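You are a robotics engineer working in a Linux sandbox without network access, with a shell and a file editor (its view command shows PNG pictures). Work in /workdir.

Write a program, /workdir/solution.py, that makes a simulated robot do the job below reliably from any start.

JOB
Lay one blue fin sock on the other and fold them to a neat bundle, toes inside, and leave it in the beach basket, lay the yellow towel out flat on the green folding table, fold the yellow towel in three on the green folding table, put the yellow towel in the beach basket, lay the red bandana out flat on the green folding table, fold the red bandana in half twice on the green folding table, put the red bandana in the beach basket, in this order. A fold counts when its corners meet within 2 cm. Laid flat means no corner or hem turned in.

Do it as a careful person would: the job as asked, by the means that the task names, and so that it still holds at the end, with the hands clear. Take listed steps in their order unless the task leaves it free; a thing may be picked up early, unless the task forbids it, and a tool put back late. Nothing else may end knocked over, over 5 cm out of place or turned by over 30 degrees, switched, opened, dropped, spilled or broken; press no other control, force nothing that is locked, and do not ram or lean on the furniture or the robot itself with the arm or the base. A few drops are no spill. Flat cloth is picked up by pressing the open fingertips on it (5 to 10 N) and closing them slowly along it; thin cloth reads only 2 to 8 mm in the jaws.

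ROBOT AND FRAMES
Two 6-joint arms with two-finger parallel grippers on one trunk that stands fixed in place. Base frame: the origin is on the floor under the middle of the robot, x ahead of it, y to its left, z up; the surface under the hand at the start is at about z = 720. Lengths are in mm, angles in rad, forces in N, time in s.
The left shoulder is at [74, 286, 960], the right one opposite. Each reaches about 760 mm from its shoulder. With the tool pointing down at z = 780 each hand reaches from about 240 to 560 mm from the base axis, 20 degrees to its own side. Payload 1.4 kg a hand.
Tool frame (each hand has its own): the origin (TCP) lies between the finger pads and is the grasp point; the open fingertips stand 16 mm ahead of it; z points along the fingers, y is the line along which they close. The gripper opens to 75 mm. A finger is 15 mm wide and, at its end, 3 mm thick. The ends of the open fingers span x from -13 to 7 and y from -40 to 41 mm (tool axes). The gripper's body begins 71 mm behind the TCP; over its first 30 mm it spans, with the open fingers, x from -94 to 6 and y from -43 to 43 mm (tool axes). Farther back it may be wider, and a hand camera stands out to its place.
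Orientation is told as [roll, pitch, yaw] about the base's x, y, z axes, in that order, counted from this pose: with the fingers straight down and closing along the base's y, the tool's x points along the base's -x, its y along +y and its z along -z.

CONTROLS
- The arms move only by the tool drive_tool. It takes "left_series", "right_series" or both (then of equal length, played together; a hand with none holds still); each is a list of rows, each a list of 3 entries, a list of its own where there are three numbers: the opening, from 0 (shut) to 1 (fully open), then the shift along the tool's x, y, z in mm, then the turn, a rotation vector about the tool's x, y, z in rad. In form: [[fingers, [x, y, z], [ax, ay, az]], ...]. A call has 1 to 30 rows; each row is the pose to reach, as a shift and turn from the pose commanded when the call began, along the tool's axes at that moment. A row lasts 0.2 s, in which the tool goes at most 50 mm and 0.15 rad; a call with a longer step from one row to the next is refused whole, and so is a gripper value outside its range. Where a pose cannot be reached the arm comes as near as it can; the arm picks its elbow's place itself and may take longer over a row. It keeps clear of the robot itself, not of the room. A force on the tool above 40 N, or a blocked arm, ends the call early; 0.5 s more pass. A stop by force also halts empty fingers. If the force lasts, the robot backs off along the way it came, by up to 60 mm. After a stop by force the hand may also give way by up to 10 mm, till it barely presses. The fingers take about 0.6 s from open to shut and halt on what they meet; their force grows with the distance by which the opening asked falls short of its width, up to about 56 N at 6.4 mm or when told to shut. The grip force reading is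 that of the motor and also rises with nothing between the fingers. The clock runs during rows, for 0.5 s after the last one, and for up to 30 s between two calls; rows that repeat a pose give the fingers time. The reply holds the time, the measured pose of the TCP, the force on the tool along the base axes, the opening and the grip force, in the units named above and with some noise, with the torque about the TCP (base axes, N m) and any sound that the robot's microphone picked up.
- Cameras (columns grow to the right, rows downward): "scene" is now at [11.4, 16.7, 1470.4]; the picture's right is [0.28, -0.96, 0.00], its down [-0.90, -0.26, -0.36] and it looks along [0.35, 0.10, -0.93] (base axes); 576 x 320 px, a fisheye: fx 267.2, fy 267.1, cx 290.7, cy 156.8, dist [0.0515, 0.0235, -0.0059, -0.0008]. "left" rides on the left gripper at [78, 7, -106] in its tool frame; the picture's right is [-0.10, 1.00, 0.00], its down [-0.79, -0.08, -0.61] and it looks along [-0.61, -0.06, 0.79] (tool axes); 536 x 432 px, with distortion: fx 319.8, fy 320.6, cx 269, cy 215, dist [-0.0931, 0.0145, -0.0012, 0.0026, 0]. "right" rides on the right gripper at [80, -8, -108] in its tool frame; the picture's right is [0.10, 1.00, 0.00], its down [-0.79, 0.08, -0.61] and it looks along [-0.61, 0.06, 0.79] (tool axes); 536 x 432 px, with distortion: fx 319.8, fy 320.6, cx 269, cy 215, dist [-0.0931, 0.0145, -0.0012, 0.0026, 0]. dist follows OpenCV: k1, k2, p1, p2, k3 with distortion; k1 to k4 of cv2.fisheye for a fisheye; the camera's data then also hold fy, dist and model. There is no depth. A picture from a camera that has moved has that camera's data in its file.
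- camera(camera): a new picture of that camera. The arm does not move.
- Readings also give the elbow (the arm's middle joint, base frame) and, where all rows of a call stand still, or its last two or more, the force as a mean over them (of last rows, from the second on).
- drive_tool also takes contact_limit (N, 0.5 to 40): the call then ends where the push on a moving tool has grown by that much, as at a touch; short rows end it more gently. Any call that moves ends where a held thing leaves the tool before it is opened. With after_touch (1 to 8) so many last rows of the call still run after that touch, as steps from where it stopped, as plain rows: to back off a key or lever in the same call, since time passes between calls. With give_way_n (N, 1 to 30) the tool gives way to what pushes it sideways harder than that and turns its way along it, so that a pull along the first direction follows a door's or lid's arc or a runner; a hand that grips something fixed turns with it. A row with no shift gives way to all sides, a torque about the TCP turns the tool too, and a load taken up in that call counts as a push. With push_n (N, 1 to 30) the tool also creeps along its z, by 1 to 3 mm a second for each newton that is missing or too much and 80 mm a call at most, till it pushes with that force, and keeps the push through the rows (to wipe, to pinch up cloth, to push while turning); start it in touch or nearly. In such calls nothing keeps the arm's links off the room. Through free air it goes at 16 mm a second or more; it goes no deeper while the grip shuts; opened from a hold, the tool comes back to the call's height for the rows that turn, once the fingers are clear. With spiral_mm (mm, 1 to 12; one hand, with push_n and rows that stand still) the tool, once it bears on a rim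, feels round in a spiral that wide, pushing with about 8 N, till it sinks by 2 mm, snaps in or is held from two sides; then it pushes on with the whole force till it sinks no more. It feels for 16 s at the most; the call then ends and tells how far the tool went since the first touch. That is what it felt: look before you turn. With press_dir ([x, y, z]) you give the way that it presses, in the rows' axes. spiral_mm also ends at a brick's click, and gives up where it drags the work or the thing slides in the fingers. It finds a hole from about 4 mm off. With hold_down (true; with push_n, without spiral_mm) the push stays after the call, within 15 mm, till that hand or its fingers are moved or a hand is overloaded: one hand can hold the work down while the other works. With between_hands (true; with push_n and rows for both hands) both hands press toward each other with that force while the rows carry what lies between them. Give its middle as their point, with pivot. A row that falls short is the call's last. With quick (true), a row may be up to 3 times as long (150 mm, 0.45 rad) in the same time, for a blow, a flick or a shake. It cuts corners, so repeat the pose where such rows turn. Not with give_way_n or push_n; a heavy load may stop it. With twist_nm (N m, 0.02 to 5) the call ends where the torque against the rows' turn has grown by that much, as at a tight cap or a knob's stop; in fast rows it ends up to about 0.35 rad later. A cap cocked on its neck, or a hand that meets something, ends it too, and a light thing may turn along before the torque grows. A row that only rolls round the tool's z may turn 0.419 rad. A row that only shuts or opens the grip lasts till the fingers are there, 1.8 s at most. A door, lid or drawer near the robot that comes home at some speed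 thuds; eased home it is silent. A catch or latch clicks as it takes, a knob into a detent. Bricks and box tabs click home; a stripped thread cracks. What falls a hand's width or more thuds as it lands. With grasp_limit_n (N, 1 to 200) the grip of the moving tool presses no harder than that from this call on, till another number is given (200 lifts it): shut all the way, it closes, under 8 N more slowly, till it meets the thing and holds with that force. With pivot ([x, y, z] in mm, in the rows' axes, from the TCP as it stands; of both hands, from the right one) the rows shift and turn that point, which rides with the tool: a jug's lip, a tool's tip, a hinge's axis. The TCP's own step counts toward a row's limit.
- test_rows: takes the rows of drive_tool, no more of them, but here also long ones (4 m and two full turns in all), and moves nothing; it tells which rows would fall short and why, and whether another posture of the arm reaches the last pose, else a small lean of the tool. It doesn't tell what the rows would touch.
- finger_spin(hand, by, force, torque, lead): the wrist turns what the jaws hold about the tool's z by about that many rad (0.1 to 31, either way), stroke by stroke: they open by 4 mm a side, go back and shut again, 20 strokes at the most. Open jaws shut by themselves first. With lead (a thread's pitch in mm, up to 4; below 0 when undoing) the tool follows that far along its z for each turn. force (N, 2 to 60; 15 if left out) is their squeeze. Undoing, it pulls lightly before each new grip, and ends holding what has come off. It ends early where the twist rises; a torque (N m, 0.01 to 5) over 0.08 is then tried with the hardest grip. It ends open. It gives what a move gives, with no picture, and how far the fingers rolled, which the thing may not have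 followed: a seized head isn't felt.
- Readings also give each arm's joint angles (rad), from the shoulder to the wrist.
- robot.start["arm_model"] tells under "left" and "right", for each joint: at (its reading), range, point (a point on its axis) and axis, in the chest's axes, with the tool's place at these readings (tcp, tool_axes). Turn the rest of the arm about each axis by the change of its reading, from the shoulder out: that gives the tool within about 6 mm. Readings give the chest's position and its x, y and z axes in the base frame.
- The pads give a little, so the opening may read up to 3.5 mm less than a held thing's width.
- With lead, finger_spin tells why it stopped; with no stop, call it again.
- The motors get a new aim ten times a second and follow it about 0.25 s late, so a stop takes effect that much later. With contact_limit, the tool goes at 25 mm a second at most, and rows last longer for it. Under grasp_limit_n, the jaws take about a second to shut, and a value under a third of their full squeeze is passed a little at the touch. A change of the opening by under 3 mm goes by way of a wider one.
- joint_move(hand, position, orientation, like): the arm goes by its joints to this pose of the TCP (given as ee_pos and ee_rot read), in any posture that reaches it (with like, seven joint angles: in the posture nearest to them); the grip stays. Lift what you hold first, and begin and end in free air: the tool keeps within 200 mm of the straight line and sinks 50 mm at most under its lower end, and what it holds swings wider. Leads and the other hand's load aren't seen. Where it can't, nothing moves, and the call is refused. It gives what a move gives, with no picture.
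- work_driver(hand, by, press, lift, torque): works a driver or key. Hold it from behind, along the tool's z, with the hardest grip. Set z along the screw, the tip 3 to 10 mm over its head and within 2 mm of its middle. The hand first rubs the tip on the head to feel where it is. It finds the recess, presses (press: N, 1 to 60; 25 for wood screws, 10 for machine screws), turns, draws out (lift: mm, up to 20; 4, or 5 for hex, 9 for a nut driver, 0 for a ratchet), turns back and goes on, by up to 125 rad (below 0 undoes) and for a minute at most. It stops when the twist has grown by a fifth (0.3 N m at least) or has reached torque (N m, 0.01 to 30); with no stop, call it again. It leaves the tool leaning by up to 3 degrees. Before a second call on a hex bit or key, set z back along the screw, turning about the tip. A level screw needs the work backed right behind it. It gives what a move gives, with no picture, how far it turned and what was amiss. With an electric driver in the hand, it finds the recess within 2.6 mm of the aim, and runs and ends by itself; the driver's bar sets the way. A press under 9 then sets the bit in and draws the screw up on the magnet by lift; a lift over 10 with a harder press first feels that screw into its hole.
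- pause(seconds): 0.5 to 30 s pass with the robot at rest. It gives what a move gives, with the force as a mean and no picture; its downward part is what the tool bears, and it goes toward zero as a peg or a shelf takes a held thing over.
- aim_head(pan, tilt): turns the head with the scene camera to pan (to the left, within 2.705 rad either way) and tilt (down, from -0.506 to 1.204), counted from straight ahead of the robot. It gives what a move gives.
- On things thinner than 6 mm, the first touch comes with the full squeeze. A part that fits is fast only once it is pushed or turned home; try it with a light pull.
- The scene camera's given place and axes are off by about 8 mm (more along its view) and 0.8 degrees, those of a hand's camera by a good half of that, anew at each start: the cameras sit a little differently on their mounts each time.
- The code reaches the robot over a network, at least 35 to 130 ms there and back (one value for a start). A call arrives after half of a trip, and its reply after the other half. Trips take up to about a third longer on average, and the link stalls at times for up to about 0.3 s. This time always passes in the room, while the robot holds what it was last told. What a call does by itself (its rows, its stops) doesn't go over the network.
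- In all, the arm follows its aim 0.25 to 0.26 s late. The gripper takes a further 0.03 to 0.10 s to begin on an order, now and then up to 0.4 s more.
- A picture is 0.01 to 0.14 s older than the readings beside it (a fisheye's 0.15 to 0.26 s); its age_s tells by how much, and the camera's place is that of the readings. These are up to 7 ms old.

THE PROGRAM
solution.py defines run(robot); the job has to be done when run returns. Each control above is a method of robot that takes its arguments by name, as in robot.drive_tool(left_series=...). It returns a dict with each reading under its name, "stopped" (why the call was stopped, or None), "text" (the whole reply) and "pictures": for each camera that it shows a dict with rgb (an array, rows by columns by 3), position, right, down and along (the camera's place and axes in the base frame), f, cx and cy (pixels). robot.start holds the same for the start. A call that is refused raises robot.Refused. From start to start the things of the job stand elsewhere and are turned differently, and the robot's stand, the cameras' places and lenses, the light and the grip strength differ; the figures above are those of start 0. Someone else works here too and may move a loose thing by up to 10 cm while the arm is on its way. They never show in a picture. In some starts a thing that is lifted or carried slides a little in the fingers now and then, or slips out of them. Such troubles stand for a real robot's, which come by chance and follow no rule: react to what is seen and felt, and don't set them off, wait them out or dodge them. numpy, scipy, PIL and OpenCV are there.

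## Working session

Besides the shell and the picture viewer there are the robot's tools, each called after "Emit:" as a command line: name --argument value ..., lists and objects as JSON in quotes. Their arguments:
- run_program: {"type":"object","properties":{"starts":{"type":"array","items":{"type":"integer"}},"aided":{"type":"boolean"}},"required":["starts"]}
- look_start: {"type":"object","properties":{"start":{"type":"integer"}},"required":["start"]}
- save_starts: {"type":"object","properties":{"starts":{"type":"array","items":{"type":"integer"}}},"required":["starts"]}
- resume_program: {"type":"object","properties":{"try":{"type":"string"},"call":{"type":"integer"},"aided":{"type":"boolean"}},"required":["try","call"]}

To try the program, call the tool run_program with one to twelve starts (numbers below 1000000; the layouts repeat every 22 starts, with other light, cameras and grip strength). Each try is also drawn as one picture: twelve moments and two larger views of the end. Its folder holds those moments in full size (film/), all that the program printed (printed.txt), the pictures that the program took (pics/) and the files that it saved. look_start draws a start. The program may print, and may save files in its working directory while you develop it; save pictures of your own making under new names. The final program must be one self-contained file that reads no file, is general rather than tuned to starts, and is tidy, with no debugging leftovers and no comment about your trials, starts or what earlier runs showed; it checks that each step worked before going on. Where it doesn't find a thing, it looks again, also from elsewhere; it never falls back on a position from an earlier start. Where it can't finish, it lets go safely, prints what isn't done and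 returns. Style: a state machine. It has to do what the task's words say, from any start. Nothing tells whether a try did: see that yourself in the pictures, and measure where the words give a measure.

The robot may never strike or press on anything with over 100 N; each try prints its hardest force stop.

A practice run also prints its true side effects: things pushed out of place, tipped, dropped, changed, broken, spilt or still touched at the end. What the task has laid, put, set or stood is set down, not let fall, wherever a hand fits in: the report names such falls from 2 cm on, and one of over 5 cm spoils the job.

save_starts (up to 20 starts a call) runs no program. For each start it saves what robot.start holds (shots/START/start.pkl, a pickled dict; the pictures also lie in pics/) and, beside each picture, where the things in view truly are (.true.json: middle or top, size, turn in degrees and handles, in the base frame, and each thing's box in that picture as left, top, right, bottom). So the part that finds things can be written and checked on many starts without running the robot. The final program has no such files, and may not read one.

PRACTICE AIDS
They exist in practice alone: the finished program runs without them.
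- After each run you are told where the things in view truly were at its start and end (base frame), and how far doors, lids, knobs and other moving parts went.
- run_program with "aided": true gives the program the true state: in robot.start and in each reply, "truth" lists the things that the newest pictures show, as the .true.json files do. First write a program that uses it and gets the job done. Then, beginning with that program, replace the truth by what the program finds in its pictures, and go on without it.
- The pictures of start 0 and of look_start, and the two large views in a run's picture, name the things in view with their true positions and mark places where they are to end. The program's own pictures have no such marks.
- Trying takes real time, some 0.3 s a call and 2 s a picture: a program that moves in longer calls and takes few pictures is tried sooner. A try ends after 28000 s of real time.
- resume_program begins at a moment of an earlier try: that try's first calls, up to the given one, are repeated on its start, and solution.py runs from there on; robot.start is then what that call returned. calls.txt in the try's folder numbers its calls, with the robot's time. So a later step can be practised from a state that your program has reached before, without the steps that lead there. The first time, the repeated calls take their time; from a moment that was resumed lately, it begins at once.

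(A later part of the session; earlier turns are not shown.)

```bash
cd /workdir && cat src/e_plan.py src/f_bench.py
```

```text
# ---------------------------------------------------------------- planning grips

PINCH_TILT = 0.62
ARMS_APART = 14.0
HOVER = 60.0


def seen_outlines(patches):
    return np.vstack([np.zeros((0, 2))] + [patch.outline[patch.real] for patch in patches])


class Spot:
    """A place to pinch: one finger comes down so deep inside the cloth's outline, the other a gap further out."""

    YAWS = 24

    def __init__(self, point, inward, depth, slack=0.55, pointed=False, gap=None):
        self.point, self.inward, self.depth = np.array(point, float), unit(inward), depth
        self.slack, self.pointed = slack, pointed
        self.gap = gap or depth + 12.0

    def shifted(self, by):
        spot = copy.copy(self)
        spot.point = self.point + by
        return spot

    def carried(self, pivot, goal, turn):
        """This spot once the cloth's point at the pivot has come to the goal, and the cloth has turned."""
        spot = copy.copy(self)
        spot.point, spot.inward = goal + turned(self.point - pivot, turn), turned(self.inward, turn)
        return spot

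    def sighted(self, patches):
        """Where this spot lies on outlines seen anew; None if it is not there."""
        seen = [corner.point for patch in patches for corner in patch.corners()
                if self.pointed and corner.inward @ self.inward > 0.7 and dist(corner.point, self.point) < 30]
        seen = seen or [point for patch in patches for point in patch.outline[patch.real] if dist(point, self.point) < 35]
        return min(seen, key=lambda point: dist(point, self.point), default=None)

    def closing(self, pose):
        """The way from the outer to the inner finger of a hand in this pose."""
        across = perp(direction(pose[YAW]))
        return across * np.sign(across @ self.inward)

    def pose(self, like, deeper=0.0, dip=0.0):
        """The pinch's pose for a hand that is turned like this one, rolled by dip onto its outer finger."""
        gap, closing = min(JAW, self.gap + deeper), self.closing(like)
        pose = altered(like, self.point + (self.depth + deeper) * self.inward - gap / 2 * closing, gap=gap)
        pose[ROLL] += dip * (closing @ perp(direction(pose[YAW])))
        return pose

    def options(self, hand, tilts=(0.0,)):
        """The poses with which this hand can pinch here, each with its awkwardness, handiest first."""
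        if dist(self.point, ARM_BASE[hand]) > 670:
            return []
        bearing, found = outward(hand, self.point), []
        for angle in np.linspace(0, 2 * math.pi, self.YAWS, endpoint=False):
            off = abs(wrap(angle, math.pi))
            twist = wrap(heading(perp(self.inward)) + angle - bearing)
            if off > self.slack or abs(twist) > MAX_TWIST:
                continue
            upright = self.pose([0, 0, TABLE_Z, bearing + twist, 0, 0, 0])
            for tilt in tilts:
                pose = stance(hand, upright[:2], 0, upright[YAW], tilt, upright[GAP], PINCH_TILT)
                if pose is not None and within_reach(hand, altered(pose, height=HOVER), 6.0):
                    found.append((1.0 * off**2 + 0.1 * abs(twist) + 0.5 * abs(pose[TILT]), pose))
        return sorted(found, key=lambda option: option[0])


class HemCorner(Spot):
    """The place where two straight sides of a flat cloth meet, whatever the shape of its very tip."""

    YAWS = 36

    def __init__(self, point, sides, depth, gap=None):
        super().__init__(point, sides[0] + sides[1], depth, slack=0.55, gap=gap)
        self.sides = sides

    def sighted(self, patches):
        ring = seen_outlines(patches) - self.point
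        shifts = []
        for along, inward in (self.sides, self.sides[::-1]):
            beside = ring[(abs(ring @ along - 60) < 40) & (abs(ring @ inward) < np.minimum(30, ring @ along - 5))]
            if len(beside) >= 6:
                shifts.append(np.median(beside @ inward) * inward)
        return self.point + sum(shifts) if shifts else None


class Flank(Spot):
    """A place on a flat cloth's side, to be pinched with both fingers on the cloth, closing along that side."""

    INSET = 22.0

    def __init__(self, point, along, across):
        super().__init__(point, along, 0.0, gap=50.0)
        self.across = across

    def pose(self, like, deeper=0.0, dip=0.0):
        return altered(like, self.point + self.INSET * self.across, gap=self.gap + deeper)

    def sighted(self, patches):
        ring = seen_outlines(patches) - self.point
        beside = ring[(abs(ring @ self.inward) < 50) & (abs(ring @ self.across) < 30)]
        return self.point + np.median(beside @ self.across) * self.across if len(beside) >= 6 else None


class Bulk(Spot):
    """A place well inside a cloth, to be gripped with both fingers on it."""

    def __init__(self, point, across, slack, gap=JAW):
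        super().__init__(point, across, gap / 2, slack, gap=gap)

    def pose(self, like, deeper=0.0, dip=0.0):
        return altered(like, self.point, gap=min(JAW, self.gap + deeper))

    def sighted(self, patches):
        return self.point if any(dist(patch.cells(), self.point).min() < 10 for patch in patches) else None


class Grip:
    """How a hand is to pinch a spot, and by how much it is to turn before it lets go again."""

    def __init__(self, hand, spot, pose, cost, turn=0.0):
        self.hand, self.spot, self.pose, self.cost, self.turn = hand, spot, pose, cost, turn
        self.balls = np.array([pose_balls(hand, altered(pose, height=height)) for height in (0, HOVER)])


def one_hand_grip(spot, hands=HANDS):
    """The handiest way to pinch a spot; None if it is out of reach."""
    grips = [Grip(hand, spot, pose, cost + dist(pose[:2], ARM_BASE[hand]) / 1000)
             for hand in hands for cost, pose in spot.options(hand)]
    return min(grips, key=lambda grip: grip.cost, default=None)


def two_hand_grips(first, second, finish):
    """The ways to pinch two spots at once, handiest first, each as {hand: Grip}.

    finish(left spot, right spot) tells where each hand is to let go and by how much it turns till then.
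    """
    ranked = []
    for spots in ((first, second), (second, first)):
        sides = []
        for hand, spot, (end, turn) in zip(HANDS, spots, finish(*spots)):
            sides.append([Grip(hand, spot, pose, cost + 0.1 * abs(turn) + max(0.0, dist(end, ARM_BASE[hand]) - 520) / 200
                               + max(0.0, abs(pose[YAW] + turn - outward(hand, end)) - MAX_TWIST), turn)
                          for cost, pose in spot.options(hand, (0.0, 0.4)) if pose[TILT] > -0.05])
        if sides:
            ranked += itertools.product(*sides)
    for left, right in sorted(ranked, key=lambda pair: pair[0].cost + pair[1].cost):
        if balls_gap(left.balls, right.balls).min() > ARMS_APART:
            yield {"left": left, "right": right}


def carrying_options(hand, wishes):
    """The poses in which a hand can meet its wish (xy, height, yaw, lean), with their awkwardness."""
    xy, height, yaw, lean = wishes[hand]
    inward, onward = unit(wishes[OTHER[hand]][0] - xy), direction(outward(hand, xy))
    leans = (lean, lean + 0.35 * inward, lean + 0.45 * onward, lean + 0.9 * onward, lean + 0.5 * (inward + onward))
    poses = [poise(hand, xy, height, yaw + twist, trial) for twist in (0.0, -0.4, 0.4, -0.9, 0.9) for trial in leans]
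    return [pose for pose in poses if pose is not None]


def passable(before, after):
    """Whether the arms keep clear of each other from one pair of poses to the next."""
    return all(arms_gap({hand: before[hand] + share * (after[hand] - before[hand]) for hand in HANDS}) > ARMS_APART - 5
               for share in (1.0, 0.5, 0.25, 0.75))


def clear_path(steps, start):
    """The paths {hand: poses} on which both hands follow a list of wishes {hand: (xy, height, yaw, lean)}."""
    pairs = [start] + [{hand: poise(hand, *wishes[hand]) for hand in HANDS} for wishes in steps]
    if any(pose is None for pair in pairs for pose in pair.values()):
        raise Setback("a part of the way is out of reach")
    if not all(map(passable, pairs, pairs[1:])):
        pairs = dodging_path(steps, start)
    return {hand: [pair[hand] for pair in pairs[1:]] for hand in HANDS}


def dodging_path(steps, start, beam=6):
    """Pairs of poses that meet the wishes' places, the hands turning and leaning out of each other's way."""
    def strain(pose, yaw, lean):
        return (pose[YAW] - yaw)**2 + dist(lean_of(pose), lean)**2

    trails = [(0.0, [start])]
    for wishes in steps:
        options = [carrying_options(hand, wishes) for hand in HANDS]
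        left, right = (np.array([pose_balls(hand, pose) for pose in poses]) for hand, poses in zip(HANDS, options))
        gaps = balls_gap(left[:, None], right[None])
        costs = np.array([cost + np.add.outer(*([strain(pose, *wishes[hand][2:])
                                                 + strain(pose, trail[-1][hand][YAW], lean_of(trail[-1][hand]))
                                                 for pose in poses] for hand, poses in zip(HANDS, options)))
                          for cost, trail in trails]) + np.clip(40 - gaps, 0, None) / 40
        longer = {}
        for t, i, j in zip(*np.unravel_index(np.argsort(costs, axis=None), costs.shape)):
            pair = {"left": options[0][i], "right": options[1][j]}
            if len(longer) < beam and gaps[i, j] > ARMS_APART and (i, j) not in longer and passable(trails[t][1][-1], pair):
                longer[i, j] = costs[t, i, j], trails[t][1] + [pair]
        if not longer:
            raise Setback("the two hands cannot go this way together")
        trails = list(longer.values())
    return trails[0][1]


def swing_path(hand, start, goal, clearance, lead):
    """Poses from start to goal: up, round the arm's base and down; lead tells how far the swing runs ahead of the reach."""
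    high, over = (altered(pose, rise=max(0.0, TABLE_Z + clearance - pose[Z])) for pose in (start, goal))
    first, last = (np.array([dist(pose[:2], ARM_BASE[hand]), outward(hand, pose), pose[Z],
                             wrap(pose[YAW] - outward(hand, pose)), *pose[TILT:]]) for pose in (high, over))
    midway = (first + last) / 2 + lead * (last - first) * [-0.5, 0.5, 0, 0, -0.5, -0.5, 0]
    marks = np.vstack([np.linspace(first, midway, 7), np.linspace(midway, last, 7)[1:]])
    poses = [np.array([*(ARM_BASE[hand] + radius * direction(bearing)), z, bearing + twist, *rest])
             for radius, bearing, z, twist, *rest in marks]
    eased = [poise(hand, pose[:2], pose[Z] - TABLE_Z, pose[YAW], lean_of(pose), 6.0) for pose in poses]
    return [start] + [pose if ease is None else altered(ease, gap=pose[GAP]) for pose, ease in zip(poses, eased)] + [goal]


def plan_travel(starts, goals, clearance):
    """The moves, each as {hand: poses}, that take the hands to their goals together or in turn."""
    moving = [hand for hand in HANDS if abs(goals[hand] - starts[hand]).max() > 1e-3]
    best = (math.inf, [])
    for height in (clearance, 80.0):
        options = [[swing_path(hand, starts[hand], goals[hand], height, lead) for lead in (0, 1, -1)]
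                   if hand in moving else [[starts[hand]]] for hand in HANDS]
        options = [[(path, np.array([pose_balls(hand, pose) for pose in path])) for path in paths]
                   for hand, paths in zip(HANDS, options)]
        for order in ([HANDS], [["left"], ["right"]], [["right"], ["left"]]):
            for (left_path, left), (right_path, right) in itertools.product(*options):
                if len(order) == 1:
                    gaps = balls_gap(left, right)
                else:
                    left_first = order[0] == ["left"]
                    gaps = np.r_[balls_gap(left, right[left_first - 1]), balls_gap(left[-left_first], right)]
                risk = (np.clip(ARMS_APART + 15 - gaps, 0, None)**2).sum() + 300 * (height < clearance)
                if risk < best[0]:
                    paths = {"left": left_path[1:], "right": right_path[1:]}
                    best = risk, [{hand: paths[hand] for hand in group if hand in moving} for group in order]
        if best[0] < 300:
            break
    return [paths for paths in best[1] if paths]
# ---------------------------------------------------------------- the table and what the hands do on it

TRAVEL_HEIGHT = 150.0
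PINCH_FORCE = 6.0
SLIDE_FORCE = 4.0
SLIDE_STRETCH = 8.0


def run_through(flags, index):
    """The first and last index of the longest run of true flags that comes near index."""
    labels, count = ndimage.label(flags)
    runs = [np.nonzero(labels == i + 1)[0] for i in range(count)]
    runs = [run for run in runs if run[0] - 30 < index < run[-1] + 30 and len(run) > 100]
    if not runs:
        raise Setback("the green table is not in view")
    return max(runs, key=len)[[0, -1]]


def find_table(chart, basket):
    """The table's top, as far as it is seen, up to the basket's outer side."""
    green = chart.mask("green")
    cloths = grown(chart.mask("blue") | chart.mask("yellow") | chart.mask("red"), 3)
    share = green.astype(float) / np.maximum((chart.seen & ~cloths | green)[abs(chart.grid[:, 0, 1]) < 400].sum(0), 60)
    xs, ys = chart.grid[0, :, 0], chart.grid[:, 0, 1]
    near, far = run_through(share[abs(ys) < 400].sum(0) > 0.3, np.searchsorted(xs, 400))
    side = np.sign(basket.centre[1])
    covered = (green | (basket.inside(chart.grid) > -25))[:, near:far].mean(1) > 0.15
    right, left = run_through(covered & (side * ys < (side * basket.corners()[:, 1]).max()), np.searchsorted(ys, 0))
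    low, high = np.array([xs[near], ys[right]]), np.array([xs[far], ys[left]])
    return Rect((low + high) / 2, 0.0, high - low)


def rim_lines(chart):
    """How much each cell of a chart looks like a piece of the basket's thin teal rim."""
    r, g, b = cv2.GaussianBlur(chart.image, (0, 0), 1).transpose(2, 0, 1)
    teal = (b - r) / (r + g + b + 0.3) * chart.seen
    ridges = np.clip(cv2.morphologyEx(teal, cv2.MORPH_TOPHAT, disc(12 / chart.step)), 0, 0.15)
    return cv2.GaussianBlur(ridges, (0, 0), 4 / chart.step) * shrunk(chart.seen, 3)


def find_basket(chart):
    """The basket's rim round its weave, on a chart drawn at the rim's height."""
    rim = rim_lines(chart)
    weave = shrunk(grown(chart.mask("tan"), 1), 1)
    parts = pieces(grown(shrunk(weave, 20 / chart.step), 20 / chart.step), 45000 / chart.step**2)
    guesses = [Rect.around(chart.grid[part]) for part in parts]
    fits = [fitted_rim(chart, rim, guess) for guess in guesses if guess.size.max() < 600]
    strength, basket = max(fits, key=lambda fit: fit[0], default=(0.0, None))
    note("rim", [round(f[0], 3) for f in fits])  # dbg
    if strength < 0.08:
        raise Setback("the basket is not in view")
    return basket


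def fitted_rim(chart, rim, guess):
    """Moves each side of a guessed rectangle onto the strongest line beside it."""
    best = (-1.0, None)
    shifts = np.arange(-20, 36, 2.0)
    for angle in guess.angle + np.radians(np.arange(-4, 4.1, 0.5)):
< truncated lines 299-317 >
...gle, basket.size).corners() / chart.step + reach))], True, 1)
        _, score, _, cell = cv2.minMaxLoc(cv2.matchTemplate(rim, stamp / stamp.sum(), cv2.TM_CCORR))
        if score > best[0]:
            best = score, Rect(chart.low + chart.step * (np.array(cell) + reach), angle, basket.size)
    before = rim[abs(basket.inside(chart.grid)) < chart.step / 2].mean()
    note("basket", before * 100, best[0] * 100, best[1].centre - basket.centre, best[1].angle - basket.angle)  # dbg
    return best[1] if best[0] > max(0.015, 1.5 * before) else basket


class Bench:
    """The table, the basket, and the basic handgrips."""

    RIM_HEIGHT = 40.0

    def __init__(self, rig):
        self.rig = rig
        self.table = None
        self.basket = None

    @property
    def near(self):
        """The x from which on things lie on the table and in view."""
        return max(self.table.corners()[0][0], 200.0)

    @property
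    def middle(self):
        """The y of the middle of the working space."""
        return self.midway(275.0)

    @property
    def basket_hand(self):
        return "left" if self.basket.centre[1] > 0 else "right"

    def midway(self, room):
        """The y nearest to between the arms that leaves so much room toward the table's end and the basket."""
        right, left = self.table.corners()[[0, 2], 1]
        if self.basket_hand == "right":
            right = self.basket.corners()[:, 1].max()
        else:
            left = self.basket.corners()[:, 1].min()
        return float(np.clip(0.0, right + room, left - room))

    def by_basket(self, ahead, aside):
        """The place so far from the basket's middle, ahead and away from the robot's middle."""
        return self.basket.centre + np.array([ahead, aside * SIDE[self.basket_hand]]) @ self.basket.axes

    def over_rim(self, hand, pose):
        """The pose, raised as far as is needed to keep the gripper's body off the basket's rim."""
        if pose is None:
            raise Setback("the basket is out of reach")
        balls = pose_balls(hand, pose)[1:len(TOOL_BALLS)]
        beside = abs(self.basket.inside(balls[:, :2]))
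        lows = balls[:, 2] - np.sqrt(np.maximum((balls[:, 3] + 6)**2 - beside**2, 0))
        lowest_point = lows[beside < balls[:, 3] + 6].min(initial=math.inf)
        return altered(pose, rise=max(0.0, TABLE_Z + self.RIM_HEIGHT - lowest_point))

    # -- getting about

    def travel(self, goals, clearance=TRAVEL_HEIGHT):
        """Takes empty hands to these poses, over everything that lies on the table and clear of each other."""
        starts = {hand: self.rig.pose(hand) for hand in HANDS}
        for paths in plan_travel(starts, {**starts, **goals}, clearance):
            self.rig.move(paths, speed=420.0, turn_rate=1.3, quick=True)

    def roomy(self, hand, pose):
        """Whether the arm keeps to the room over the table, or to the robot's own width."""
        reach = 560.0 if self.table is None else max(560.0, (SIDE[hand] * self.table.corners()[:, 1]).max() + 25)
        balls = pose_balls(hand, pose)
        return (SIDE[hand] * balls[:, 1] + np.minimum(balls[:, 3], 54)).max() < reach

    def parking(self, hand, bearing):
        """The arm drawn in, and swung outward by up to this angle."""
        poses = [stance(hand, ARM_BASE[hand] + 270 * direction(angle * SIDE[hand]), 215, gap=50)
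                 for angle in np.arange(bearing, min(bearing, 0.3) - 0.05, -0.1)]
        return next((pose for pose in poses if self.roomy(hand, pose)), poses[-1])

    def park(self, hands=HANDS, wide=False):
        """Swings the arms out of the head camera's view of the table's middle."""
        self.travel({hand: self.parking(hand, 1.2 if wide else 0.55) for hand in hands})
        for hand in hands:
            self.rig.anchor(hand)

    # -- looking

    def overview(self, pan=0.0, height=3.0):
        low, _, high, _ = self.table.corners(margin=30)
        return Chart(self.rig.look_from_head(pan), low, high, 2.0, height)

    def survey(self):
        """Finds the table and the basket."""
        self.park(wide=True)
        views = [self.rig.look_from_head(pan) for pan in (0.6, -0.6, 0.0)][::-1]
        level, at_rim = ([Chart(view, (120, -1150), (1050, 1150), 3.0, height) for view in views]
                         for height in (0.0, self.RIM_HEIGHT))
        for charts in (level, at_rim):
            for other in charts[1:]:
                charts[0].complete_with(other)
        self.basket = find_basket(at_rim[0])
        self.table = find_table(level[0], self.basket)
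        note("table", self.table.centre, self.table.size, "basket", self.basket.centre, self.basket.size, self.basket.angle)  # dbg
        show("survey", at_rim[0], [self.basket.corners(), self.table.corners()])  # dbg

    def track_basket(self):
        """Looks where the basket stands now, from the hand beside it and from the head; returns the hand's view."""
        hand, centre = self.basket_hand, self.basket.centre
        views = [self.rig.look_from_head(0.6 * SIDE[hand]), self.rig.look_from_hand(hand)]
        wide, close = (Chart(view, centre - 390, centre + 390, 3.0, self.RIM_HEIGHT) for view in views)
        wide.complete_with(close)
        self.basket = matched_rim(wide, self.basket)
        show("track", wide, [self.basket.corners()])  # dbg
        return views[1]

    def look_into_basket(self, colour):
        """The patches of this colour in and round the basket, as a hand's camera sees them from above."""
        hand, centre = self.basket_hand, self.basket.centre
        poses = (self.viewpoint(hand, centre + back * unit(ARM_BASE[hand] - centre), height)
                 for back in sorted(range(-100, 300, 20), key=abs) for height in (340.0, 300.0, 260.0))
        self.travel({hand: self.over_rim(hand, next((pose for pose in poses if pose is not None), None))})
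        chart = Chart(self.track_basket(), centre - 330, centre + 330, 2.0, 18.0)
        return chart.patches(colour, 2000, self.off_weave(chart) & (self.table.inside(chart.grid) > -10))

    def off_weave(self, chart):
        """The cells of a chart that show something else than the basket's weave, which may pass for yellow."""
        return chart.seen & ~(chart.mask("weave") & (self.basket.inside(chart.grid) > -50))

    def on_table(self, chart):
        """The cells of a chart that show the table's top rather than the basket or the floor."""
        rim = self.basket.corners(margin=6)
        lean = 1 + self.RIM_HEIGHT / 700
        shadow = cv2.convexHull(np.vstack([rim, rim * lean]).astype(np.float32))[:, 0]
        return (self.table.inside(chart.grid) > -8) & ~chart.polygon(shadow) & chart.seen

    def close_look(self, hand, xy, radius=150.0, height=3.0):
        return Chart(self.rig.look_from_hand(hand), xy - radius, xy + radius, 1.0, height)

    def viewpoint(self, hand, target, height=200.0, twist=0.0):
        """A pose from which the hand's camera sees the target clear of the fingers."""
        yaw = outward(hand, target) + twist
        for tilt in np.arange(-0.25, 1.0, 0.05):
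            camera = tool_axes([0, 0, 0, 0.0, tilt, 0.0, 0]) @ [75.0, 0.0, -123.0]
            back = (height + camera[2]) * math.tan(tilt + 0.36) + camera[0]
            pose = stance(hand, target - back * direction(yaw), height, yaw, tilt, JAW, max_tilt=tilt, min_tilt=tilt)
            if pose is not None:
                return pose
        return None

    def calibrate(self):
        """Matches the hands to the head camera, by the socks' outlines and light touches on the table."""
        rig = self.rig
        self.park(wide=True)
        rig.mounts["scene"] = np.zeros(6)
        scene = rig.look_from_head()
        chart = Chart(scene, *self.table.corners()[[0, 2]], 2.0, Calibration.LEVEL - TABLE_Z)
        socks = chart.patches("blue", 8000, self.on_table(chart))
        if not socks:
            raise Setback("the socks are not in view")
        calibration = Calibration(scene, socks)
        middle = np.mean([sock.centre for sock in socks], axis=0)
        bare = chart.grid[chart.depth(grown(chart.mask("green"), 2) & self.on_table(chart)) > 60][::7]
        for hand in HANDS:
            arm = rig.arms[hand]
            shots = [(middle, 260, 0.0), (middle, 230, -0.8), (middle, 230, 0.8), (middle - [70, 0], 130, 0.0),
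                     (middle + [90, 0], 150, 0.4 * SIDE[hand]), (middle, 190, -0.3 * SIDE[hand]), (middle, 330, 0.0)]
            poses = [self.viewpoint(hand, *shot) for shot in shots]
            for pose in [pose for pose in poses if pose is not None][:5]:
                self.travel({hand: pose}, clearance=130)
                rig.wait(0.5)
                calibration.add_picture(arm, rig.snapshot(hand), "blue")
            for wish, tilt in (((280, 130 * SIDE[hand]), 0.0), ((570, 130 * SIDE[hand]), 0.45)):
                spots = (stance(hand, xy, 25, tilt=tilt, max_tilt=PINCH_TILT, gap=10)
                         for xy in bare[np.argsort(dist(bare, wish))][:300])
                pose = next((pose for pose in spots if pose is not None), None)
                if pose is not None:
                    self.travel({hand: pose})
                    if self.touch(hand, pose):
                        calibration.add_touch(arm)
            self.park([hand])
        if calibration.solve() > 3.0:
            raise Setback("the cameras do not agree on where the socks lie")
        calibration.apply(rig)

    def set_up(self):
        self.survey()
        self.calibrate()
        self.survey()
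        return DONE

    def touch(self, hand, pose):
        """Lowers the fingertips until the table holds them up."""
        for height in (-5, -12, -19, -26):
            self.rig.move({hand: altered(pose, height=height)}, speed=60)
            level = self.rig.arms[hand].tip()[2]
            if level - (TABLE_Z + height) > 9:
                return True
        return False

    # -- gripping

    def settle(self, goals, speed=120.0, tolerance=1.5):
        """Moves to these poses and takes out the sideways error that the joints' friction leaves."""
        self.rig.move({hand: [altered(goal, rise=25), goal] for hand, goal in goals.items()}, speed)
        errors = {hand: goal[:2] - self.rig.arms[hand].tip()[:2] for hand, goal in goals.items()}
        return {hand: altered(goal, goal[:2] + np.clip(errors[hand], -8, 8) * (dist(errors[hand], 0) > tolerance))
                for hand, goal in goals.items()}

    def press(self, poses, thickness, force):
        """Sets the fingertips on the cloth under these poses and presses on it."""
        poses = self.settle({hand: altered(pose, height=thickness + 10) for hand, pose in poses.items()})
        poses = {hand: altered(pose, height=thickness / 2) for hand, pose in poses.items()}
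        self.rig.move({hand: [pose, pressing(hand, pose, force)] for hand, pose in poses.items()}, speed=55)

    def slide(self, paths, thickness):
        """Presses the fingertips on the cloth and takes it along these paths, keeping it taut between two hands."""
        if len(paths) == 2:
            paths = {hand: [altered(pose, pose[:2] + stretch * unit(pose[:2] - other[:2])) for pose, other, stretch
                            in zip(path, paths[OTHER[hand]], np.linspace(0, SLIDE_STRETCH, len(path)))]
                     for hand, path in paths.items()}
        self.travel({hand: altered(path[0], height=HOVER) for hand, path in paths.items()})
        self.press({hand: path[0] for hand, path in paths.items()}, thickness, SLIDE_FORCE)
        self.rig.move({hand: [pressing(hand, pose, SLIDE_FORCE) for pose in path] for hand, path in paths.items()}, speed=80)
        self.rig.move({hand: [path[-1], altered(path[-1], height=HOVER)] for hand, path in paths.items()}, speed=130)

    def pinch(self, poses, thickness, shifts):
        """Presses the open fingertips on the cloth under these poses and closes them slowly along it."""
        rig = self.rig
        self.press(poses, thickness, PINCH_FORCE)
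        note("pinch", {h: (rig.arms[h].tip().round(), rig.arms[h].force, round(rig.pose(h)[Z] - TABLE_Z)) for h in poses}, level=2)  # dbg
        try:
            rig.play({hand: [altered(rig.pose(hand), rig.pose(hand)[:2] + (1 - share) * shifts[hand], gap=share * pose[GAP])
                             for share in (0.72, 0.45, 0.2, 0.0)] for hand, pose in poses.items()})
        except Setback:
            rig.play({hand: [altered(rig.pose(hand), gap=0.0)] for hand in poses})
        note("  width", {h: rig.arms[h].width for h in poses}, level=2)  # dbg

    def release(self, hands, gap=30.0):
        """Opens the hands and lifts them off."""
        opened = {hand: altered(self.rig.pose(hand), gap=min(JAW, self.rig.arms[hand].width + gap)) for hand in hands}
        self.rig.move(opened, speed=70)
        self.rig.move({hand: altered(pose, rise=45) for hand, pose in opened.items()}, speed=120)

    def smooth_out(self, ways, sweep=38.0):
        """Lets go with the inner fingers keeping still, and strokes the pinched cloth outward these ways."""
        paths = {}
        for hand, way in ways.items():
            arm = self.rig.arms[hand]
            gap = arm.width + 22
            poses = [altered(arm.pose, gap=gap)]
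            for out in np.linspace(0, sweep, 5):
                place = np.maximum(arm.pose[:2] + (gap / 2 + out) * way, [PLATE_FRONT + 62, -math.inf])
                try:
                    poses.append(arm.leaned_into_reach(altered(poses[0], place)))
                except Setback:
                    break
            paths[hand] = [altered(pose, rise=gap / 2 * abs(math.sin(pose[ROLL]))) for pose in (poses[:2][-1], poses[-1])]
        self.rig.move({hand: path[0] for hand, path in paths.items()}, speed=60)
        self.rig.move({hand: path[1] for hand, path in paths.items()}, speed=70)
        self.rig.move({hand: [altered(path[1], rise=25), altered(path[1], path[0][:2], rise=45, gap=JAW)]
                       for hand, path in paths.items()}, speed=130)

    def let_go(self):
        """Lays down whatever the hands hold, on the table or in the basket below them, and opens them."""
        rig, lowered = self.rig, {}
        shut = [hand for hand in HANDS if rig.pose(hand)[GAP] < 1]
        for hand in shut:
            pose = rig.pose(hand)
            height = pose[Z] - TABLE_Z
            if self.basket is not None and self.basket.inside(pose[:2]) > -40:
                lowered[hand] = altered(pose, height=min(height, self.RIM_HEIGHT + 10))
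            elif height > 30:
                place = np.array([np.clip(pose[X] - 0.4 * height, min(pose[X], 290), 600), pose[Y]])
                lowered[hand] = poise(hand, place, 20, pose[YAW], lean_of(pose) * (height < 150))
        try:
            if any(rig.arms[hand].holds() for hand in lowered):
                rig.move(lowered, speed=180)
        finally:
            if shut:
                self.release(shut)
```

```bash
cd /workdir && cat src/i_spread.py
```

```text
# ---------------------------------------------------------------- handling cloth

HANG_HEIGHT = 620.0
OVERTURN = 1.06
SMOOTH_SLIDE = 5200.0
# The way of a hand that frees a turned-in corner: toward the cloth's middle, and height.
FREEING_LOOP = ((5, 40), (10, 85), (12, 50), (30, 22), (50, 8), (30, 6), (-10, 6))
# How much deeper each try of a pinch goes, and how far the hand rolls onto its outer finger for it.
PINCH_TRIES = ((0.0, 0.04), (8.0, 0.09), (18.0, 0.0))
LAYER_TRIES = ((0.0, 0.03), (6.0, 0.0), (6.0, 0.07), (14.0, 0.02), (18.0, -0.03))


def trailing(length, run):
    """(way gone, height) of a hand that lays a hanging cloth so that its end trails behind and does not tuck under."""
    lead = min(150.0, 0.35 * run)
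    return [(0.0, length + 20), (0.3 * lead, length - 15), (lead, length - 0.5 * lead),
            ((lead + run) / 2, 0.42 * (length - 0.5 * lead)), (run - 25, 22.0), (run, 6.0)]


def rumpling(cells, flow, first, second):
    """How much two hands at these places push and shear, rather than pull, a cloth whose cells are to go these ways."""
    offsets = cells - np.array([first, second])[:, None]
    ahead, aside = (offsets * flow).sum(-1), (offsets * perp(flow)).sum(-1)
    load = abs(aside.mean(1)).max() / (dist(first, second) + 1)
    return (0.5 + load) * (np.clip(ahead, 0, None)**2 + 0.4 * aside**2).min(0).mean()


class Handler:
    """Finds, takes and carries one kind of cloth."""

    def __init__(self, bench, fabric):
        self.bench, self.rig, self.fabric = bench, bench.rig, fabric
        self.chart = None

    def find(self):
        """The patches of this cloth on the table, largest first, from a view that shows them whole if any does."""
        bench, views = self.bench, []
        for wide, pan in ((False, 0.0), (True, 0.0), (True, 0.5), (True, -0.5)):
            bench.park(wide=wide)
            chart = bench.overview(pan)
            patches = chart.patches(self.fabric.colour, 3000, bench.on_table(chart))
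            views.append((min((patch.real.mean() for patch in patches), default=-1.0), patches))
            if views[-1][0] > 0.97:
                break
        patches = max(views, key=lambda view: view[0])[1]
        if not patches:
            raise Setback(f"the {self.fabric.name} is not in view")
        self.chart = patches[0].chart
        return patches

    def closer(self, hand, spot):
        """The spot as the hand's own camera sees it."""
        chart = self.bench.close_look(hand, spot.point)
        point = spot.sighted(chart.patches(self.fabric.colour, 600, self.bench.off_weave(chart)))
        if point is None:
            raise Setback(f"the {self.fabric.name} is not where it was seen")
        note("closer", hand, spot.point, point - spot.point, level=2)  # dbg
        show("close", chart, [], [point], self.fabric.colour)  # dbg
        return spot.shifted(point - spot.point)

    def left_behind(self, hand, spot):
        """Whether a layer of cloth shows on the table beyond the corner that this hand has lifted."""
        view, tip = self.rig.look_from_hand(hand), self.rig.arms[hand].tip()
        below = view.on_plane(view.pixels(tip), TABLE_Z)[0]
        chart = Chart(view, below - 90, below + 90, 1.0)
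        beyond = ((chart.grid - below) @ spot.closing(self.rig.pose(hand)) < -9) & (dist(chart.grid, below) > 20)
        note("  behind", hand, 0, (chart.mask(self.fabric.colour) & beyond).sum(), np.sort(dist(own(self.fabric.colour), tip))[:2].round())  # dbg
        return (chart.mask(self.fabric.colour) & beyond).sum() > 100

    def take(self, grips, steady=0.0, layered=False, dip=0.0, pad=0.0):
        """Pinches the spots and lifts them a little; tells how far inside each spot the cloth is held.

        With steady, the inner finger keeps still, so that the rest of the cloth stays in place.
        With layered, the pinch is repeated until it has the lowest layer too.
        The pad is how much thicker than one layer all that lies under the fingers is.
        """
        bench, rig = self.bench, self.rig
        bench.travel({hand: altered(grip.pose, height=HOVER + pad, gap=70) for hand, grip in grips.items()})
        spots, bites = {hand: grip.spot for hand, grip in grips.items()}, {}
        for deeper, roll in LAYER_TRIES if layered else PINCH_TRIES:
            spots = {hand: self.closer(hand, spot) for hand, spot in spots.items()}
            poses = {hand: spot.pose(grips[hand].pose, deeper, dip + roll) for hand, spot in spots.items()}
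            halves = {hand: pose[GAP] / 2 * spots[hand].closing(pose) for hand, pose in poses.items()}
            bites.update({hand: (spot.depth + deeper) * spot.inward for hand, spot in spots.items()})
            bench.pinch(poses, self.fabric.thickness + pad, {hand: steady * half for hand, half in halves.items()})
            w0 = {h: rig.arms[h].width for h in spots}  # dbg
            lifted = {hand: altered(pose, pose[:2] + (steady + 0.3 * layered) * halves[hand], 45 if layered else 14 + pad, gap=0)
                      for hand, pose in poses.items()}
            try:
                rig.move(lifted, speed=110)
            except Setback:
                rig.move(lifted, speed=110)
            note("PINCH", self.fabric.name, deeper, roll, [(poses[h][:2].round(), round(wrap(heading(perp(grips[h].spot.inward)) - poses[h][YAW], math.pi), 2), round(poses[h][TILT], 2), w0[h], rig.arms[h].width, nearest(self.fabric.colour, rig.arms[h].tip())) for h in spots])  # dbg
            partial = [hand for hand in spots if layered and rig.arms[hand].holds() and self.left_behind(hand, spots[hand])]
            if partial:
                shots(rig, partial)  # dbg
                rig.move({hand: altered(lifted[hand], poses[hand][:2] + halves[hand], 9 + self.fabric.thickness)
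                          for hand in partial}, speed=110)
                bench.smooth_out({hand: -spots[hand].inward for hand in partial})
            spots = {hand: spot for hand, spot in spots.items() if not rig.arms[hand].holds()}
            if not spots:
                return bites
            rig.move({hand: altered(poses[hand], height=HOVER + pad, gap=70) for hand in spots})
        raise Setback(f"the pinch missed the {self.fabric.name}")

    def check_held(self, hands):
        if not all(self.rig.arms[hand].holds() for hand in hands):
            raise Setback(f"the {self.fabric.name} slipped out of the fingers")

    def hanging_length(self, hands):
        """How far the cloth reaches down from the hands."""
        x, y, z = np.mean([self.rig.arms[hand].tip() for hand in hands], axis=0)
        view = self.rig.look_from_head()
        ys, zs = np.meshgrid(y + np.arange(-260, 260, 4.0), np.arange(z, TABLE_Z, -4.0))
        where = view.pixels(np.stack([np.full_like(ys, x), ys, zs], -1)).astype(np.float32)
        cloth = shrunk(coloured(cv2.remap(view.image, where, None, cv2.INTER_LINEAR), self.fabric.colour), 1)
        parts = pieces(grown(cloth, 4), 300)
        if not parts:
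            raise Setback(f"the {self.fabric.name} does not hang from the hands")
        return z - zs[parts[0] & cloth].min() + 4


class SheetHandler(Handler):
    """Lays out the towel or the bandana, and slides it about on the table."""

    def __init__(self, bench, fabric):
        super().__init__(bench, fabric)
        self.released, self.known, self.shunned = [], [], []
        self.diagonal, self.opened = False, False
        self.slides, self.touch_ups, self.leeway = 0, 0, 0.0
        self.way = direction(0.0)
        self.chance = np.random.default_rng(0)

    def look(self):
        sheet = Sheet(self.find()[0], self.fabric)
        show(self.fabric.name, sheet.patch.chart, [], [sheet.patch.outline[sheet.hems > 0.5][::4] + 8 * sheet.patch.normals[sheet.hems > 0.5][::4], [c.point for c, f in sheet.corners if f > 0.5]], self.fabric.colour)  # dbg
        return sheet

    def both(self, steps, **pace):
        """Takes both hands through a list of wishes."""
        self.rig.move(clear_path(steps, {hand: self.rig.pose(hand) for hand in HANDS}), **pace)

    def trail(self, grip, worth):
        """Hangs the cloth from one hand and draws it out across the table, so that a corner comes last."""
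        rig, hand, middle = self.rig, grip.hand, self.bench.middle
        self.take({hand: grip})
        held = rig.pose(hand)
        rig.move({hand: [altered(held, height=HOVER), poise(hand, [max(held[X], 300), held[Y]], 260, held[YAW]),
                         poise(hand, (480, middle), HANG_HEIGHT)]})
        length = min(self.hanging_length([hand]), math.hypot(*self.fabric.sides) - 15)
        start, end = np.array([500, middle - 210 * SIDE[hand]]), np.array([330, middle + 250 * SIDE[hand]])
        note("length", length, lowest(self.fabric.colour, rig), level=2)  # dbg
        path = [poise(hand, start + along * unit(end - start), height)
                for along, height in trailing(length, dist(start, end))]
        rig.move({hand: path[:4]}, speed=380, turn_rate=1.6, quick=True)
        rig.move({hand: path[4:]}, speed=170)
        self.bench.release([hand])
        self.remember([(end, worth)], diagonal=False)
        self.known.append((end + length * unit(start - end), 0.7))

    def remember(self, places, diagonal):
        """Notes where the hands let go, what those holds were worth, and whether they were opposite corners."""
        self.released, self.diagonal = [place for place, _ in places], diagonal
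        self.known = [(place, 1.7 if diagonal else worth) for place, worth in places]
        self.shunned, self.slides, self.touch_ups = [], 0, 0

    def laying_finish(self, left, right):
        """Where two hands hold the cloth up abreast, and by how much they turn for that.

        A cloth that is open already is not taken by its far side, since that hem would land turned over.
        """
        swing = wrap(math.pi / 2 - heading(left.point - right.point))
        if abs(swing) > 1.2 or self.opened and turned(left.inward + right.inward, swing)[0] < -0.5:
            return []
        return [(self.aloft() + [0, SIDE[hand] * dist(left.point, right.point) / 2],
                 swing + wrap(-heading(spot.inward) - swing, math.pi)) for hand, spot in zip(HANDS, (left, right))]

    def aloft(self):
        return np.array([450.0, self.bench.middle])

    def abreast(self, grips, x, height, span):
        """The wishes of two hands that hold the cloth up square to the robot."""
        return {hand: (np.array([x, self.bench.middle + SIDE[hand] * span / 2]), height,
                       grip.pose[YAW] + grip.turn,
                       np.array([max(0.0, height - 40) / 430, -SIDE[hand] * np.clip((340 - span) / 300, 0, 0.5)]))
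                for hand, grip in grips.items()}

    def plan_hoist(self, grips):
        left, right = (grips[hand].pose[:2] for hand in HANDS)
        centre, span, swing = (left + right) / 2, dist(left, right), wrap(math.pi / 2 - heading(left - right))
        steps = [{hand: (centre + share * (self.aloft() - centre) + turned(grip.pose[:2] - centre, share * swing) * (1 - 20 / span),
                         height, grip.pose[YAW] + share * grip.turn, (1 - share) * lean_of(grip.pose))
                  for hand, grip in grips.items()}
                 for share, height in ((0.0, HOVER), (0.12, 150), (0.3, 270), (0.55, 370), (0.8, 460), (1.0, 530))]
        steps[-1] = self.abreast(grips, self.aloft()[0], 530, span - 20)
        hoist = clear_path(steps, {hand: grip.pose for hand, grip in grips.items()})
        clear_path([self.abreast(grips, x, height, span - 20) for x, height in ((670, 450), (460, 220), (self.bench.near + 40, 8))],
                   {hand: hoist[hand][-1] for hand in HANDS})
        return hoist

    def tauten(self, grips):
        """Draws the hands apart till the cloth holds them back, and tells how far apart they then are."""
        rig = self.rig
        span = dist(*(rig.pose(hand)[:2] for hand in HANDS))
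        for asked in np.arange(span + 20, 1.15 * math.hypot(*self.fabric.sides), 18):
            self.both([self.abreast(grips, self.aloft()[0], 530, asked)])
            self.check_held(HANDS)
            span = dist(*(arm.tip() for arm in rig.arms.values()))
            if asked - span > 13:
                break
        return span

    def swing_out(self, grips, span, length):
        """Swings the hanging cloth away from the robot and draws it back, so that its hem lands trailing."""
        end, high = np.clip(640 - length, self.bench.near + 62, 310), min(length + 40, 540)
        self.both([self.abreast(grips, 440, max(0.75 * high, self.rig.pose("left")[Z] - TABLE_Z - 20), span - 12),
                   self.abreast(grips, 360, high, span - 12)], speed=330, turn_rate=1.0, quick=True)
        marks = [(440, high), (570, high), (670, high), (620, high - 25)]
        marks += list(zip((535, 460, 390), np.linspace(high - 25, max(0.2 * length, length - 270), 4)[1:]))
        self.rig.sweep(clear_path([self.abreast(grips, *mark, span - 12) for mark in marks],
                                  {hand: self.rig.pose(hand) for hand in HANDS}))
        self.both([self.abreast(grips, end + 45, 25, span - 3), self.abreast(grips, end, 8.0, span - 3)], speed=160)
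        self.check_held(HANDS)

    def spread(self, grips, hoist, worths):
        """Hangs the cloth taut between both hands and lays it out, again if its far corners do not land free."""
        rig, bench = self.rig, self.bench
        self.take(grips)
        rig.move(hoist, turn_rate=0.7)
        span = self.tauten(grips)
        length, tries = self.hanging_length(HANDS), 1
        note("taut", span, [(rig.arms[h].width, nearest(self.fabric.colour, rig.arms[h].tip())) for h in HANDS], "length", length, lowest(self.fabric.colour, rig), "flip", [int(g.spot.inward @ perp(grips["right"].spot.point - grips["left"].spot.point) < 0) for g in grips.values()], [round(rig.pose(h)[YAW], 1) for h in HANDS])  # dbg
        for held, hanging in (self.fabric.sides, self.fabric.sides[::-1]):
            if 0.8 * held < span < 1.04 * held and length > 0.8 * hanging:
                length, tries = min(length, hanging - 10), 3
        for attempt in range(tries):
            self.swing_out(grips, span, length)
            if attempt + 1 < tries:
                chart = bench.overview()
                sheets = [Sheet(patch, self.fabric) for patch in chart.patches(self.fabric.colour, 3000, bench.on_table(chart))]
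                note("  lay", [round(f, 2) for c, f in sheets[0].corners]); show("held", chart, [], [], self.fabric.colour)  # dbg
                if sum(freedom > 0.5 for sheet in sheets for _, freedom in sheet.corners) >= 2:
                    break
        self.remember([(rig.pose(hand)[:2], worths[grip.spot]) for hand, grip in grips.items()],
                      span > 0.92 * math.hypot(*self.fabric.sides))
        across = {hand: perp(direction(rig.pose(hand)[YAW])) for hand in HANDS}
        bench.smooth_out({hand: way * np.sign(way @ [-1, SIDE[hand]]) for hand, way in across.items()}, sweep=30)

    def rated_holds(self, sheet):
        """The sheet's holds, their worth amended by what the last handling showed."""
        holds = [hold for hold in sheet.holds() if self.bench.basket.inside(hold.point) < -45]
        points = [hold for hold in holds if hold.spot.pointed]
        for place, worth in self.known:
            hold = min(points, key=lambda hold: dist(hold.point, place), default=None)
            if hold and dist(hold.point, place) < 90:
                hold.worth = max(hold.worth, 0.6 * worth)
        for hold in holds:
            hold.worth *= 0.4**sum(dist(hold.point, place) < 45 for place in self.shunned)
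        return holds

    def ranked_pairs(self, sheet, holds):
        pairs = []
        for pair in itertools.combinations(holds, 2):
            again = sum(any(dist(hold.point, place) < 65 for place in self.released) for hold in pair)
            novelty = (0.1, 1.0, 0.1) if self.diagonal else (1.0, 1.0, 0.4)
            pairs.append((sheet.promise(*pair) * self.chance.uniform(0.85, 1.15) * novelty[again], pair))
        least = 0.04 if self.released else 0.5
        return sorted((pair for pair in pairs if pair[0] > least), key=lambda pair: -pair[0])[:40]

    def plan_spread(self, first, second):
        for grips in itertools.islice(two_hand_grips(first, second, self.laying_finish), 3):
            try:
                return grips, self.plan_hoist(grips)
            except Setback:
                continue
        return None

    def improve(self, sheet):
        """Picks the cloth up by its most promising holds and lays it out anew, or first turns them to the hands."""
        holds = self.rated_holds(sheet)
        pairs = self.ranked_pairs(sheet, holds)
        options = [(promise, pair, False) for promise, pair in pairs]
        if self.slides < 5 and sheet.openness() > 0.4:
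            options += [(0.55 * promise, pair, True) for promise, pair in pairs[:4]]
        for promise, pair, slid in sorted(options, key=lambda option: -option[0]):
            spots = [hold.spot for hold in pair]
            if slid and self.present(sheet.patch, spots):
                return
            plan = None if slid else self.plan_spread(*spots)
            if plan:
                note("pair", promise, pairs[0][0], [round(float(h.worth), 2) for h in pair], [np.r_[g.pose[:2].round(), g.pose[3:5], g.turn] for g in plan[0].values()])  # dbg
                self.shunned += [hold.point for hold in pair]
                self.spread(*plan, {hold.spot: hold.worth for hold in pair})
                return
        for hold in sorted(holds, key=lambda hold: -hold.worth):
            grip = one_hand_grip(hold.spot)
            if grip:
                note("single", hold.worth, grip.hand, grip.pose[[0, 1, 3, 4]])  # dbg
                self.shunned.append(hold.point)
                self.trail(grip, hold.worth)
                return
        raise Setback(f"the {self.fabric.name} lies out of reach")

    def free_corner(self, corner, nick):
        """Lifts the cloth behind a turned-in corner so that the tip falls free, and lays it down trailing."""
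        grip = one_hand_grip(Bulk(corner.point + max(78.0, 2 * nick + 32) * corner.inward, corner.inward, 0.3, gap=42.0))
        if grip is None or grip.pose[TILT] < -0.05:
            return False
        hand = grip.hand
        note("tug corner", hand, corner.point, nick)  # dbg
        self.take({hand: grip}, 1.0)
        held = self.rig.pose(hand)
        self.rig.move({hand: [poise(hand, held[:2] + back * corner.inward, height, held[YAW], lean_of(held))
                              for back, height in FREEING_LOOP]}, speed=130)
        shots(self.rig, [hand])  # dbg
        self.bench.smooth_out({hand: -corner.inward}, sweep=30)
        return True

    def draw_out(self, quad):
        """Presses on a corner beside a slack side and draws it outward."""
        slack = np.minimum(quad.excess(self.fabric.sides[::-1]), 0.0) - 3
        pulls = [(corner, slack[[i - 1, i]] @ corner.sides) for i, corner in enumerate(quad.corners)]
        for corner, pull in sorted(pulls, key=lambda entry: -dist(entry[1], 0))[:2]:
            grip = one_hand_grip(Bulk(corner.point + 50 * corner.inward, perp(corner.inward), math.pi, gap=30.0))
            end = grip and poise(grip.hand, grip.pose[:2] + pull, 0.0, grip.pose[YAW], lean_of(grip.pose))
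            if end is not None and corner.point[0] + pull[0] > self.bench.near + 5:
                note("smooth", grip.hand, corner.point, pull)  # dbg
                self.bench.slide({grip.hand: [grip.pose, altered(end, gap=30.0)]}, self.fabric.thickness)
                return True
        return False

    def lay_out(self):
        """Touches the cloth up if it is nearly flat, else lays it anew, or finds it flat."""
        sheet = self.look()
        self.opened = sheet.openness() > 0.7
        if sheet.openness() > 0.8:
            quad, (warp, nick) = sheet.quad(), sheet.flaws()
            if warp < 0 and nick < self.leeway:
                self.way, self.slides = quad.way, 0
                return DONE
            if warp < 25 and nick < 40 and self.touch_ups < 5:
                self.touch_ups += 1
                worst = quad.corners[quad.nicks().argmax()]
                if self.free_corner(worst, quad.nicks().max()) if nick > self.leeway else self.draw_out(quad):
                    self.leeway = min(self.leeway + 0.7, 4.0)
                    return AGAIN
        self.improve(sheet)
        return AGAIN

    def make_room(self):
        """Moves the heap of this cloth a step further out of the working space and off the way to the basket."""
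        bench, heap = self.bench, self.find()[0]
        centre, entry = np.array([480.0, bench.middle]), bench.by_basket(100, -170)

        def clearance(points):
            return np.minimum(dist(points, centre) - 275, off_line(points, centre + [50, 0], entry) - 165)

        if (clearance(heap.cells()) < -10).mean() < 0.06 + 0.2 * bool(self.shunned):
            self.shunned = []
            return DONE
        places = self.chart.grid[::8, ::8].reshape(-1, 2)
        places = places[places[:, 0] > bench.near + 55]
        bare = self.chart.at(self.chart.depth(~(shrunk(self.chart.mask("yellow"), 2) & bench.on_table(self.chart))), places)
        free = np.minimum.reduce([bare, bench.table.inside(places), -bench.basket.inside(places)])
        places = places[free > 90]
        room = np.minimum(clearance(places), 130) + 0.2 * free[free > 90] - 0.03 * dist(places, heap.centre)
        reached = {hand: abs(dist(places, ARM_BASE[hand]) - 410) < 180 for hand in HANDS}
        aim = places[np.argmax(np.where(reached["left"] | reached["right"], room, -math.inf))]
        inner = self.chart.grid[self.chart.depth(heap.mask) > 20][::23]
        for hand in sorted(HANDS, key=lambda hand: dist(places[reached[hand]], aim).min(initial=math.inf)):
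            grips = (one_hand_grip(Bulk(point, (1, 0), math.pi), [hand]) for point in inner[np.argsort(dist(inner, heap.centre))])
            grip = next((grip for grip in grips if grip), None)
            if grip:
                own, room = places[reached[hand]], room[reached[hand]]
                end = own[dist(own, aim).argmin()]
                self.shift_heap(grip, own[np.argmax(room - 3 * abs(dist(own, end) - 90))], end)
                self.shunned = [end]
                return AGAIN
        raise Setback(f"the {self.fabric.name} lies out of reach")

    def shift_heap(self, grip, start, end):
        """Lifts the cloth and lowers it into a heap that reaches from start to end."""
        hand = grip.hand
        note("shift", hand, grip.pose[:2], start, end)  # dbg
        self.take({hand: grip}, pad=8.0)
        held = self.rig.pose(hand)
        marks = [(held[:2], 120), (0.7 * held[:2] + 0.3 * start, 400), (start, 480), (start, 260), (end, 110), (end, 35)]
        self.rig.move({hand: [poise(hand, place, height, outward(hand, place) + held[YAW] - outward(hand, held))
                              for place, height in marks]})
        self.bench.release([hand], gap=45)

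    # -- sliding

    def present(self, patch, spots):
        """Slides the cloth toward where both hands can take these two spots, if there is such a place."""
        first, second = (spot.point for spot in spots)
        abreast = wrap(math.pi / 2 - heading(first - second), math.pi)
        for turn in (abreast, abreast - math.copysign(math.pi, abreast)):
            ring, between = (turned(points - patch.centre, turn) for points in (patch.outline, (first + second) / 2))
            nearest_x = np.clip(600 - np.ptp(ring[:, 0]), self.bench.near + 50, 290)
            goal = np.array([nearest_x - ring[:, 0].min(), self.bench.middle - between[1]])
            if ((abs(turn) > 0.2 or dist(goal, patch.centre) > 25)
                    and self.plan_spread(*(spot.carried(patch.centre, goal, turn) for spot in spots))):
                self.slides += 1
                self.slide(patch, goal, np.clip(turn, -1.6, 1.6))
                return True
        return False

    def course(self, patch, goal, turn):
        """The places and turns of the cloth's centre on its way to the goal, giving the basket a berth."""
        marks, aside = [(patch.centre, 0.0)], unit(self.bench.by_basket(0, 1) - self.bench.basket.centre)
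        for done in np.linspace(0, 1, 9)[1:]:
            place = patch.centre + done * (goal - patch.centre)
            overlap = self.bench.basket.inside(place + turned(patch.outline - patch.centre, done * turn)).max()
            marks.append((place - max(0.0, overlap + 15) * aside, done * turn))
        return marks

    def plan_slide(self, patch, course):
        """The least rumpling with which two hands can press on the cloth and take it along, and their paths, if any."""
        chart, (goal, turn) = patch.chart, course[-1]
        cells, inner = (chart.grid[mask] - patch.centre for mask in (patch.mask, chart.depth(patch.mask) > 40))
        if not len(inner):
            return math.inf, None
        rays = [direction(angle) for angle in np.arange(0, 2 * math.pi, math.pi / 8)]
        arms = np.unique([share * inner[np.argmax(inner @ ray - narrow * abs(inner @ perp(ray)))] // 8 * 8 + 4
                          for ray in rays for share, narrow in ((1.0, 0.0), (1.0, 3.0), (0.7, 3.0))], axis=0)
        options = []
        for hand in HANDS:
            paths = [(arm, [poise(hand, place + turned(arm, angle), self.fabric.thickness / 2, angle - turn / 2)
                            for place, angle in course]) for arm in arms]
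            options.append([(arm, path, np.array([pose_balls(hand, pose) for pose in path])) for arm, path in paths
                            if all(pose is not None and dist(lean_of(pose), 0) < 0.75 for pose in path)])
        flow = unit(turned(goal - patch.centre, -turn / 4) + turn * perp(cells[::37]))
        rated = [(rumpling(cells[::37], flow, left[0], right[0]), left, right) for left, right in itertools.product(*options)]
        for rumple, left, right in sorted(rated, key=lambda option: option[0]):
            if balls_gap(left[2], right[2]).min() > ARMS_APART:
                return rumple, {hand: [altered(pose, gap=55) for pose in option[1]] for hand, option in zip(HANDS, (left, right))}
        return math.inf, None

    def slide(self, patch, goal, turn):
        """Slides the lying cloth under the fingertips toward the goal, as far as it goes smoothly in one stroke."""
        best = (math.inf, None, None)
        for shift, twist, toll in ((1.0, 1.0, 1.0), (1.0, 0.55, 1.15), (0.5, 0.55, 1.25), (0.5, 0.3, 1.6), (1.0, 0.0, 4.0)):
            if best[0] > SMOOTH_SLIDE * toll:
                course = self.course(patch, patch.centre + shift * (goal - patch.centre), OVERTURN * twist * turn)
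                rumple, paths = self.plan_slide(patch, course)
                note("  rumple", shift, twist, rumple, level=2)  # dbg
                best = min(best, (toll * max(rumple, SMOOTH_SLIDE), course, paths), key=lambda option: option[0])
        _, course, paths = best
        if not paths:
            raise Setback(f"the {self.fabric.name} cannot be slid from where it lies")
        goal, turn = course[-1][0], course[-1][1] / OVERTURN
        note("slide", patch.centre, goal, turn, round(best[0]), [np.r_[p[0][:2], p[-1][:2]].round() for p in paths.values()])  # dbg
        self.bench.slide(paths, self.fabric.thickness)

        def moved(place):
            return goal + turned(place - patch.centre, turn)

        self.released, self.shunned = list(map(moved, self.released)), list(map(moved, self.shunned))
        self.known = [(moved(place), worth) for place, worth in self.known]
        self.way = turned(self.way, turn)
```

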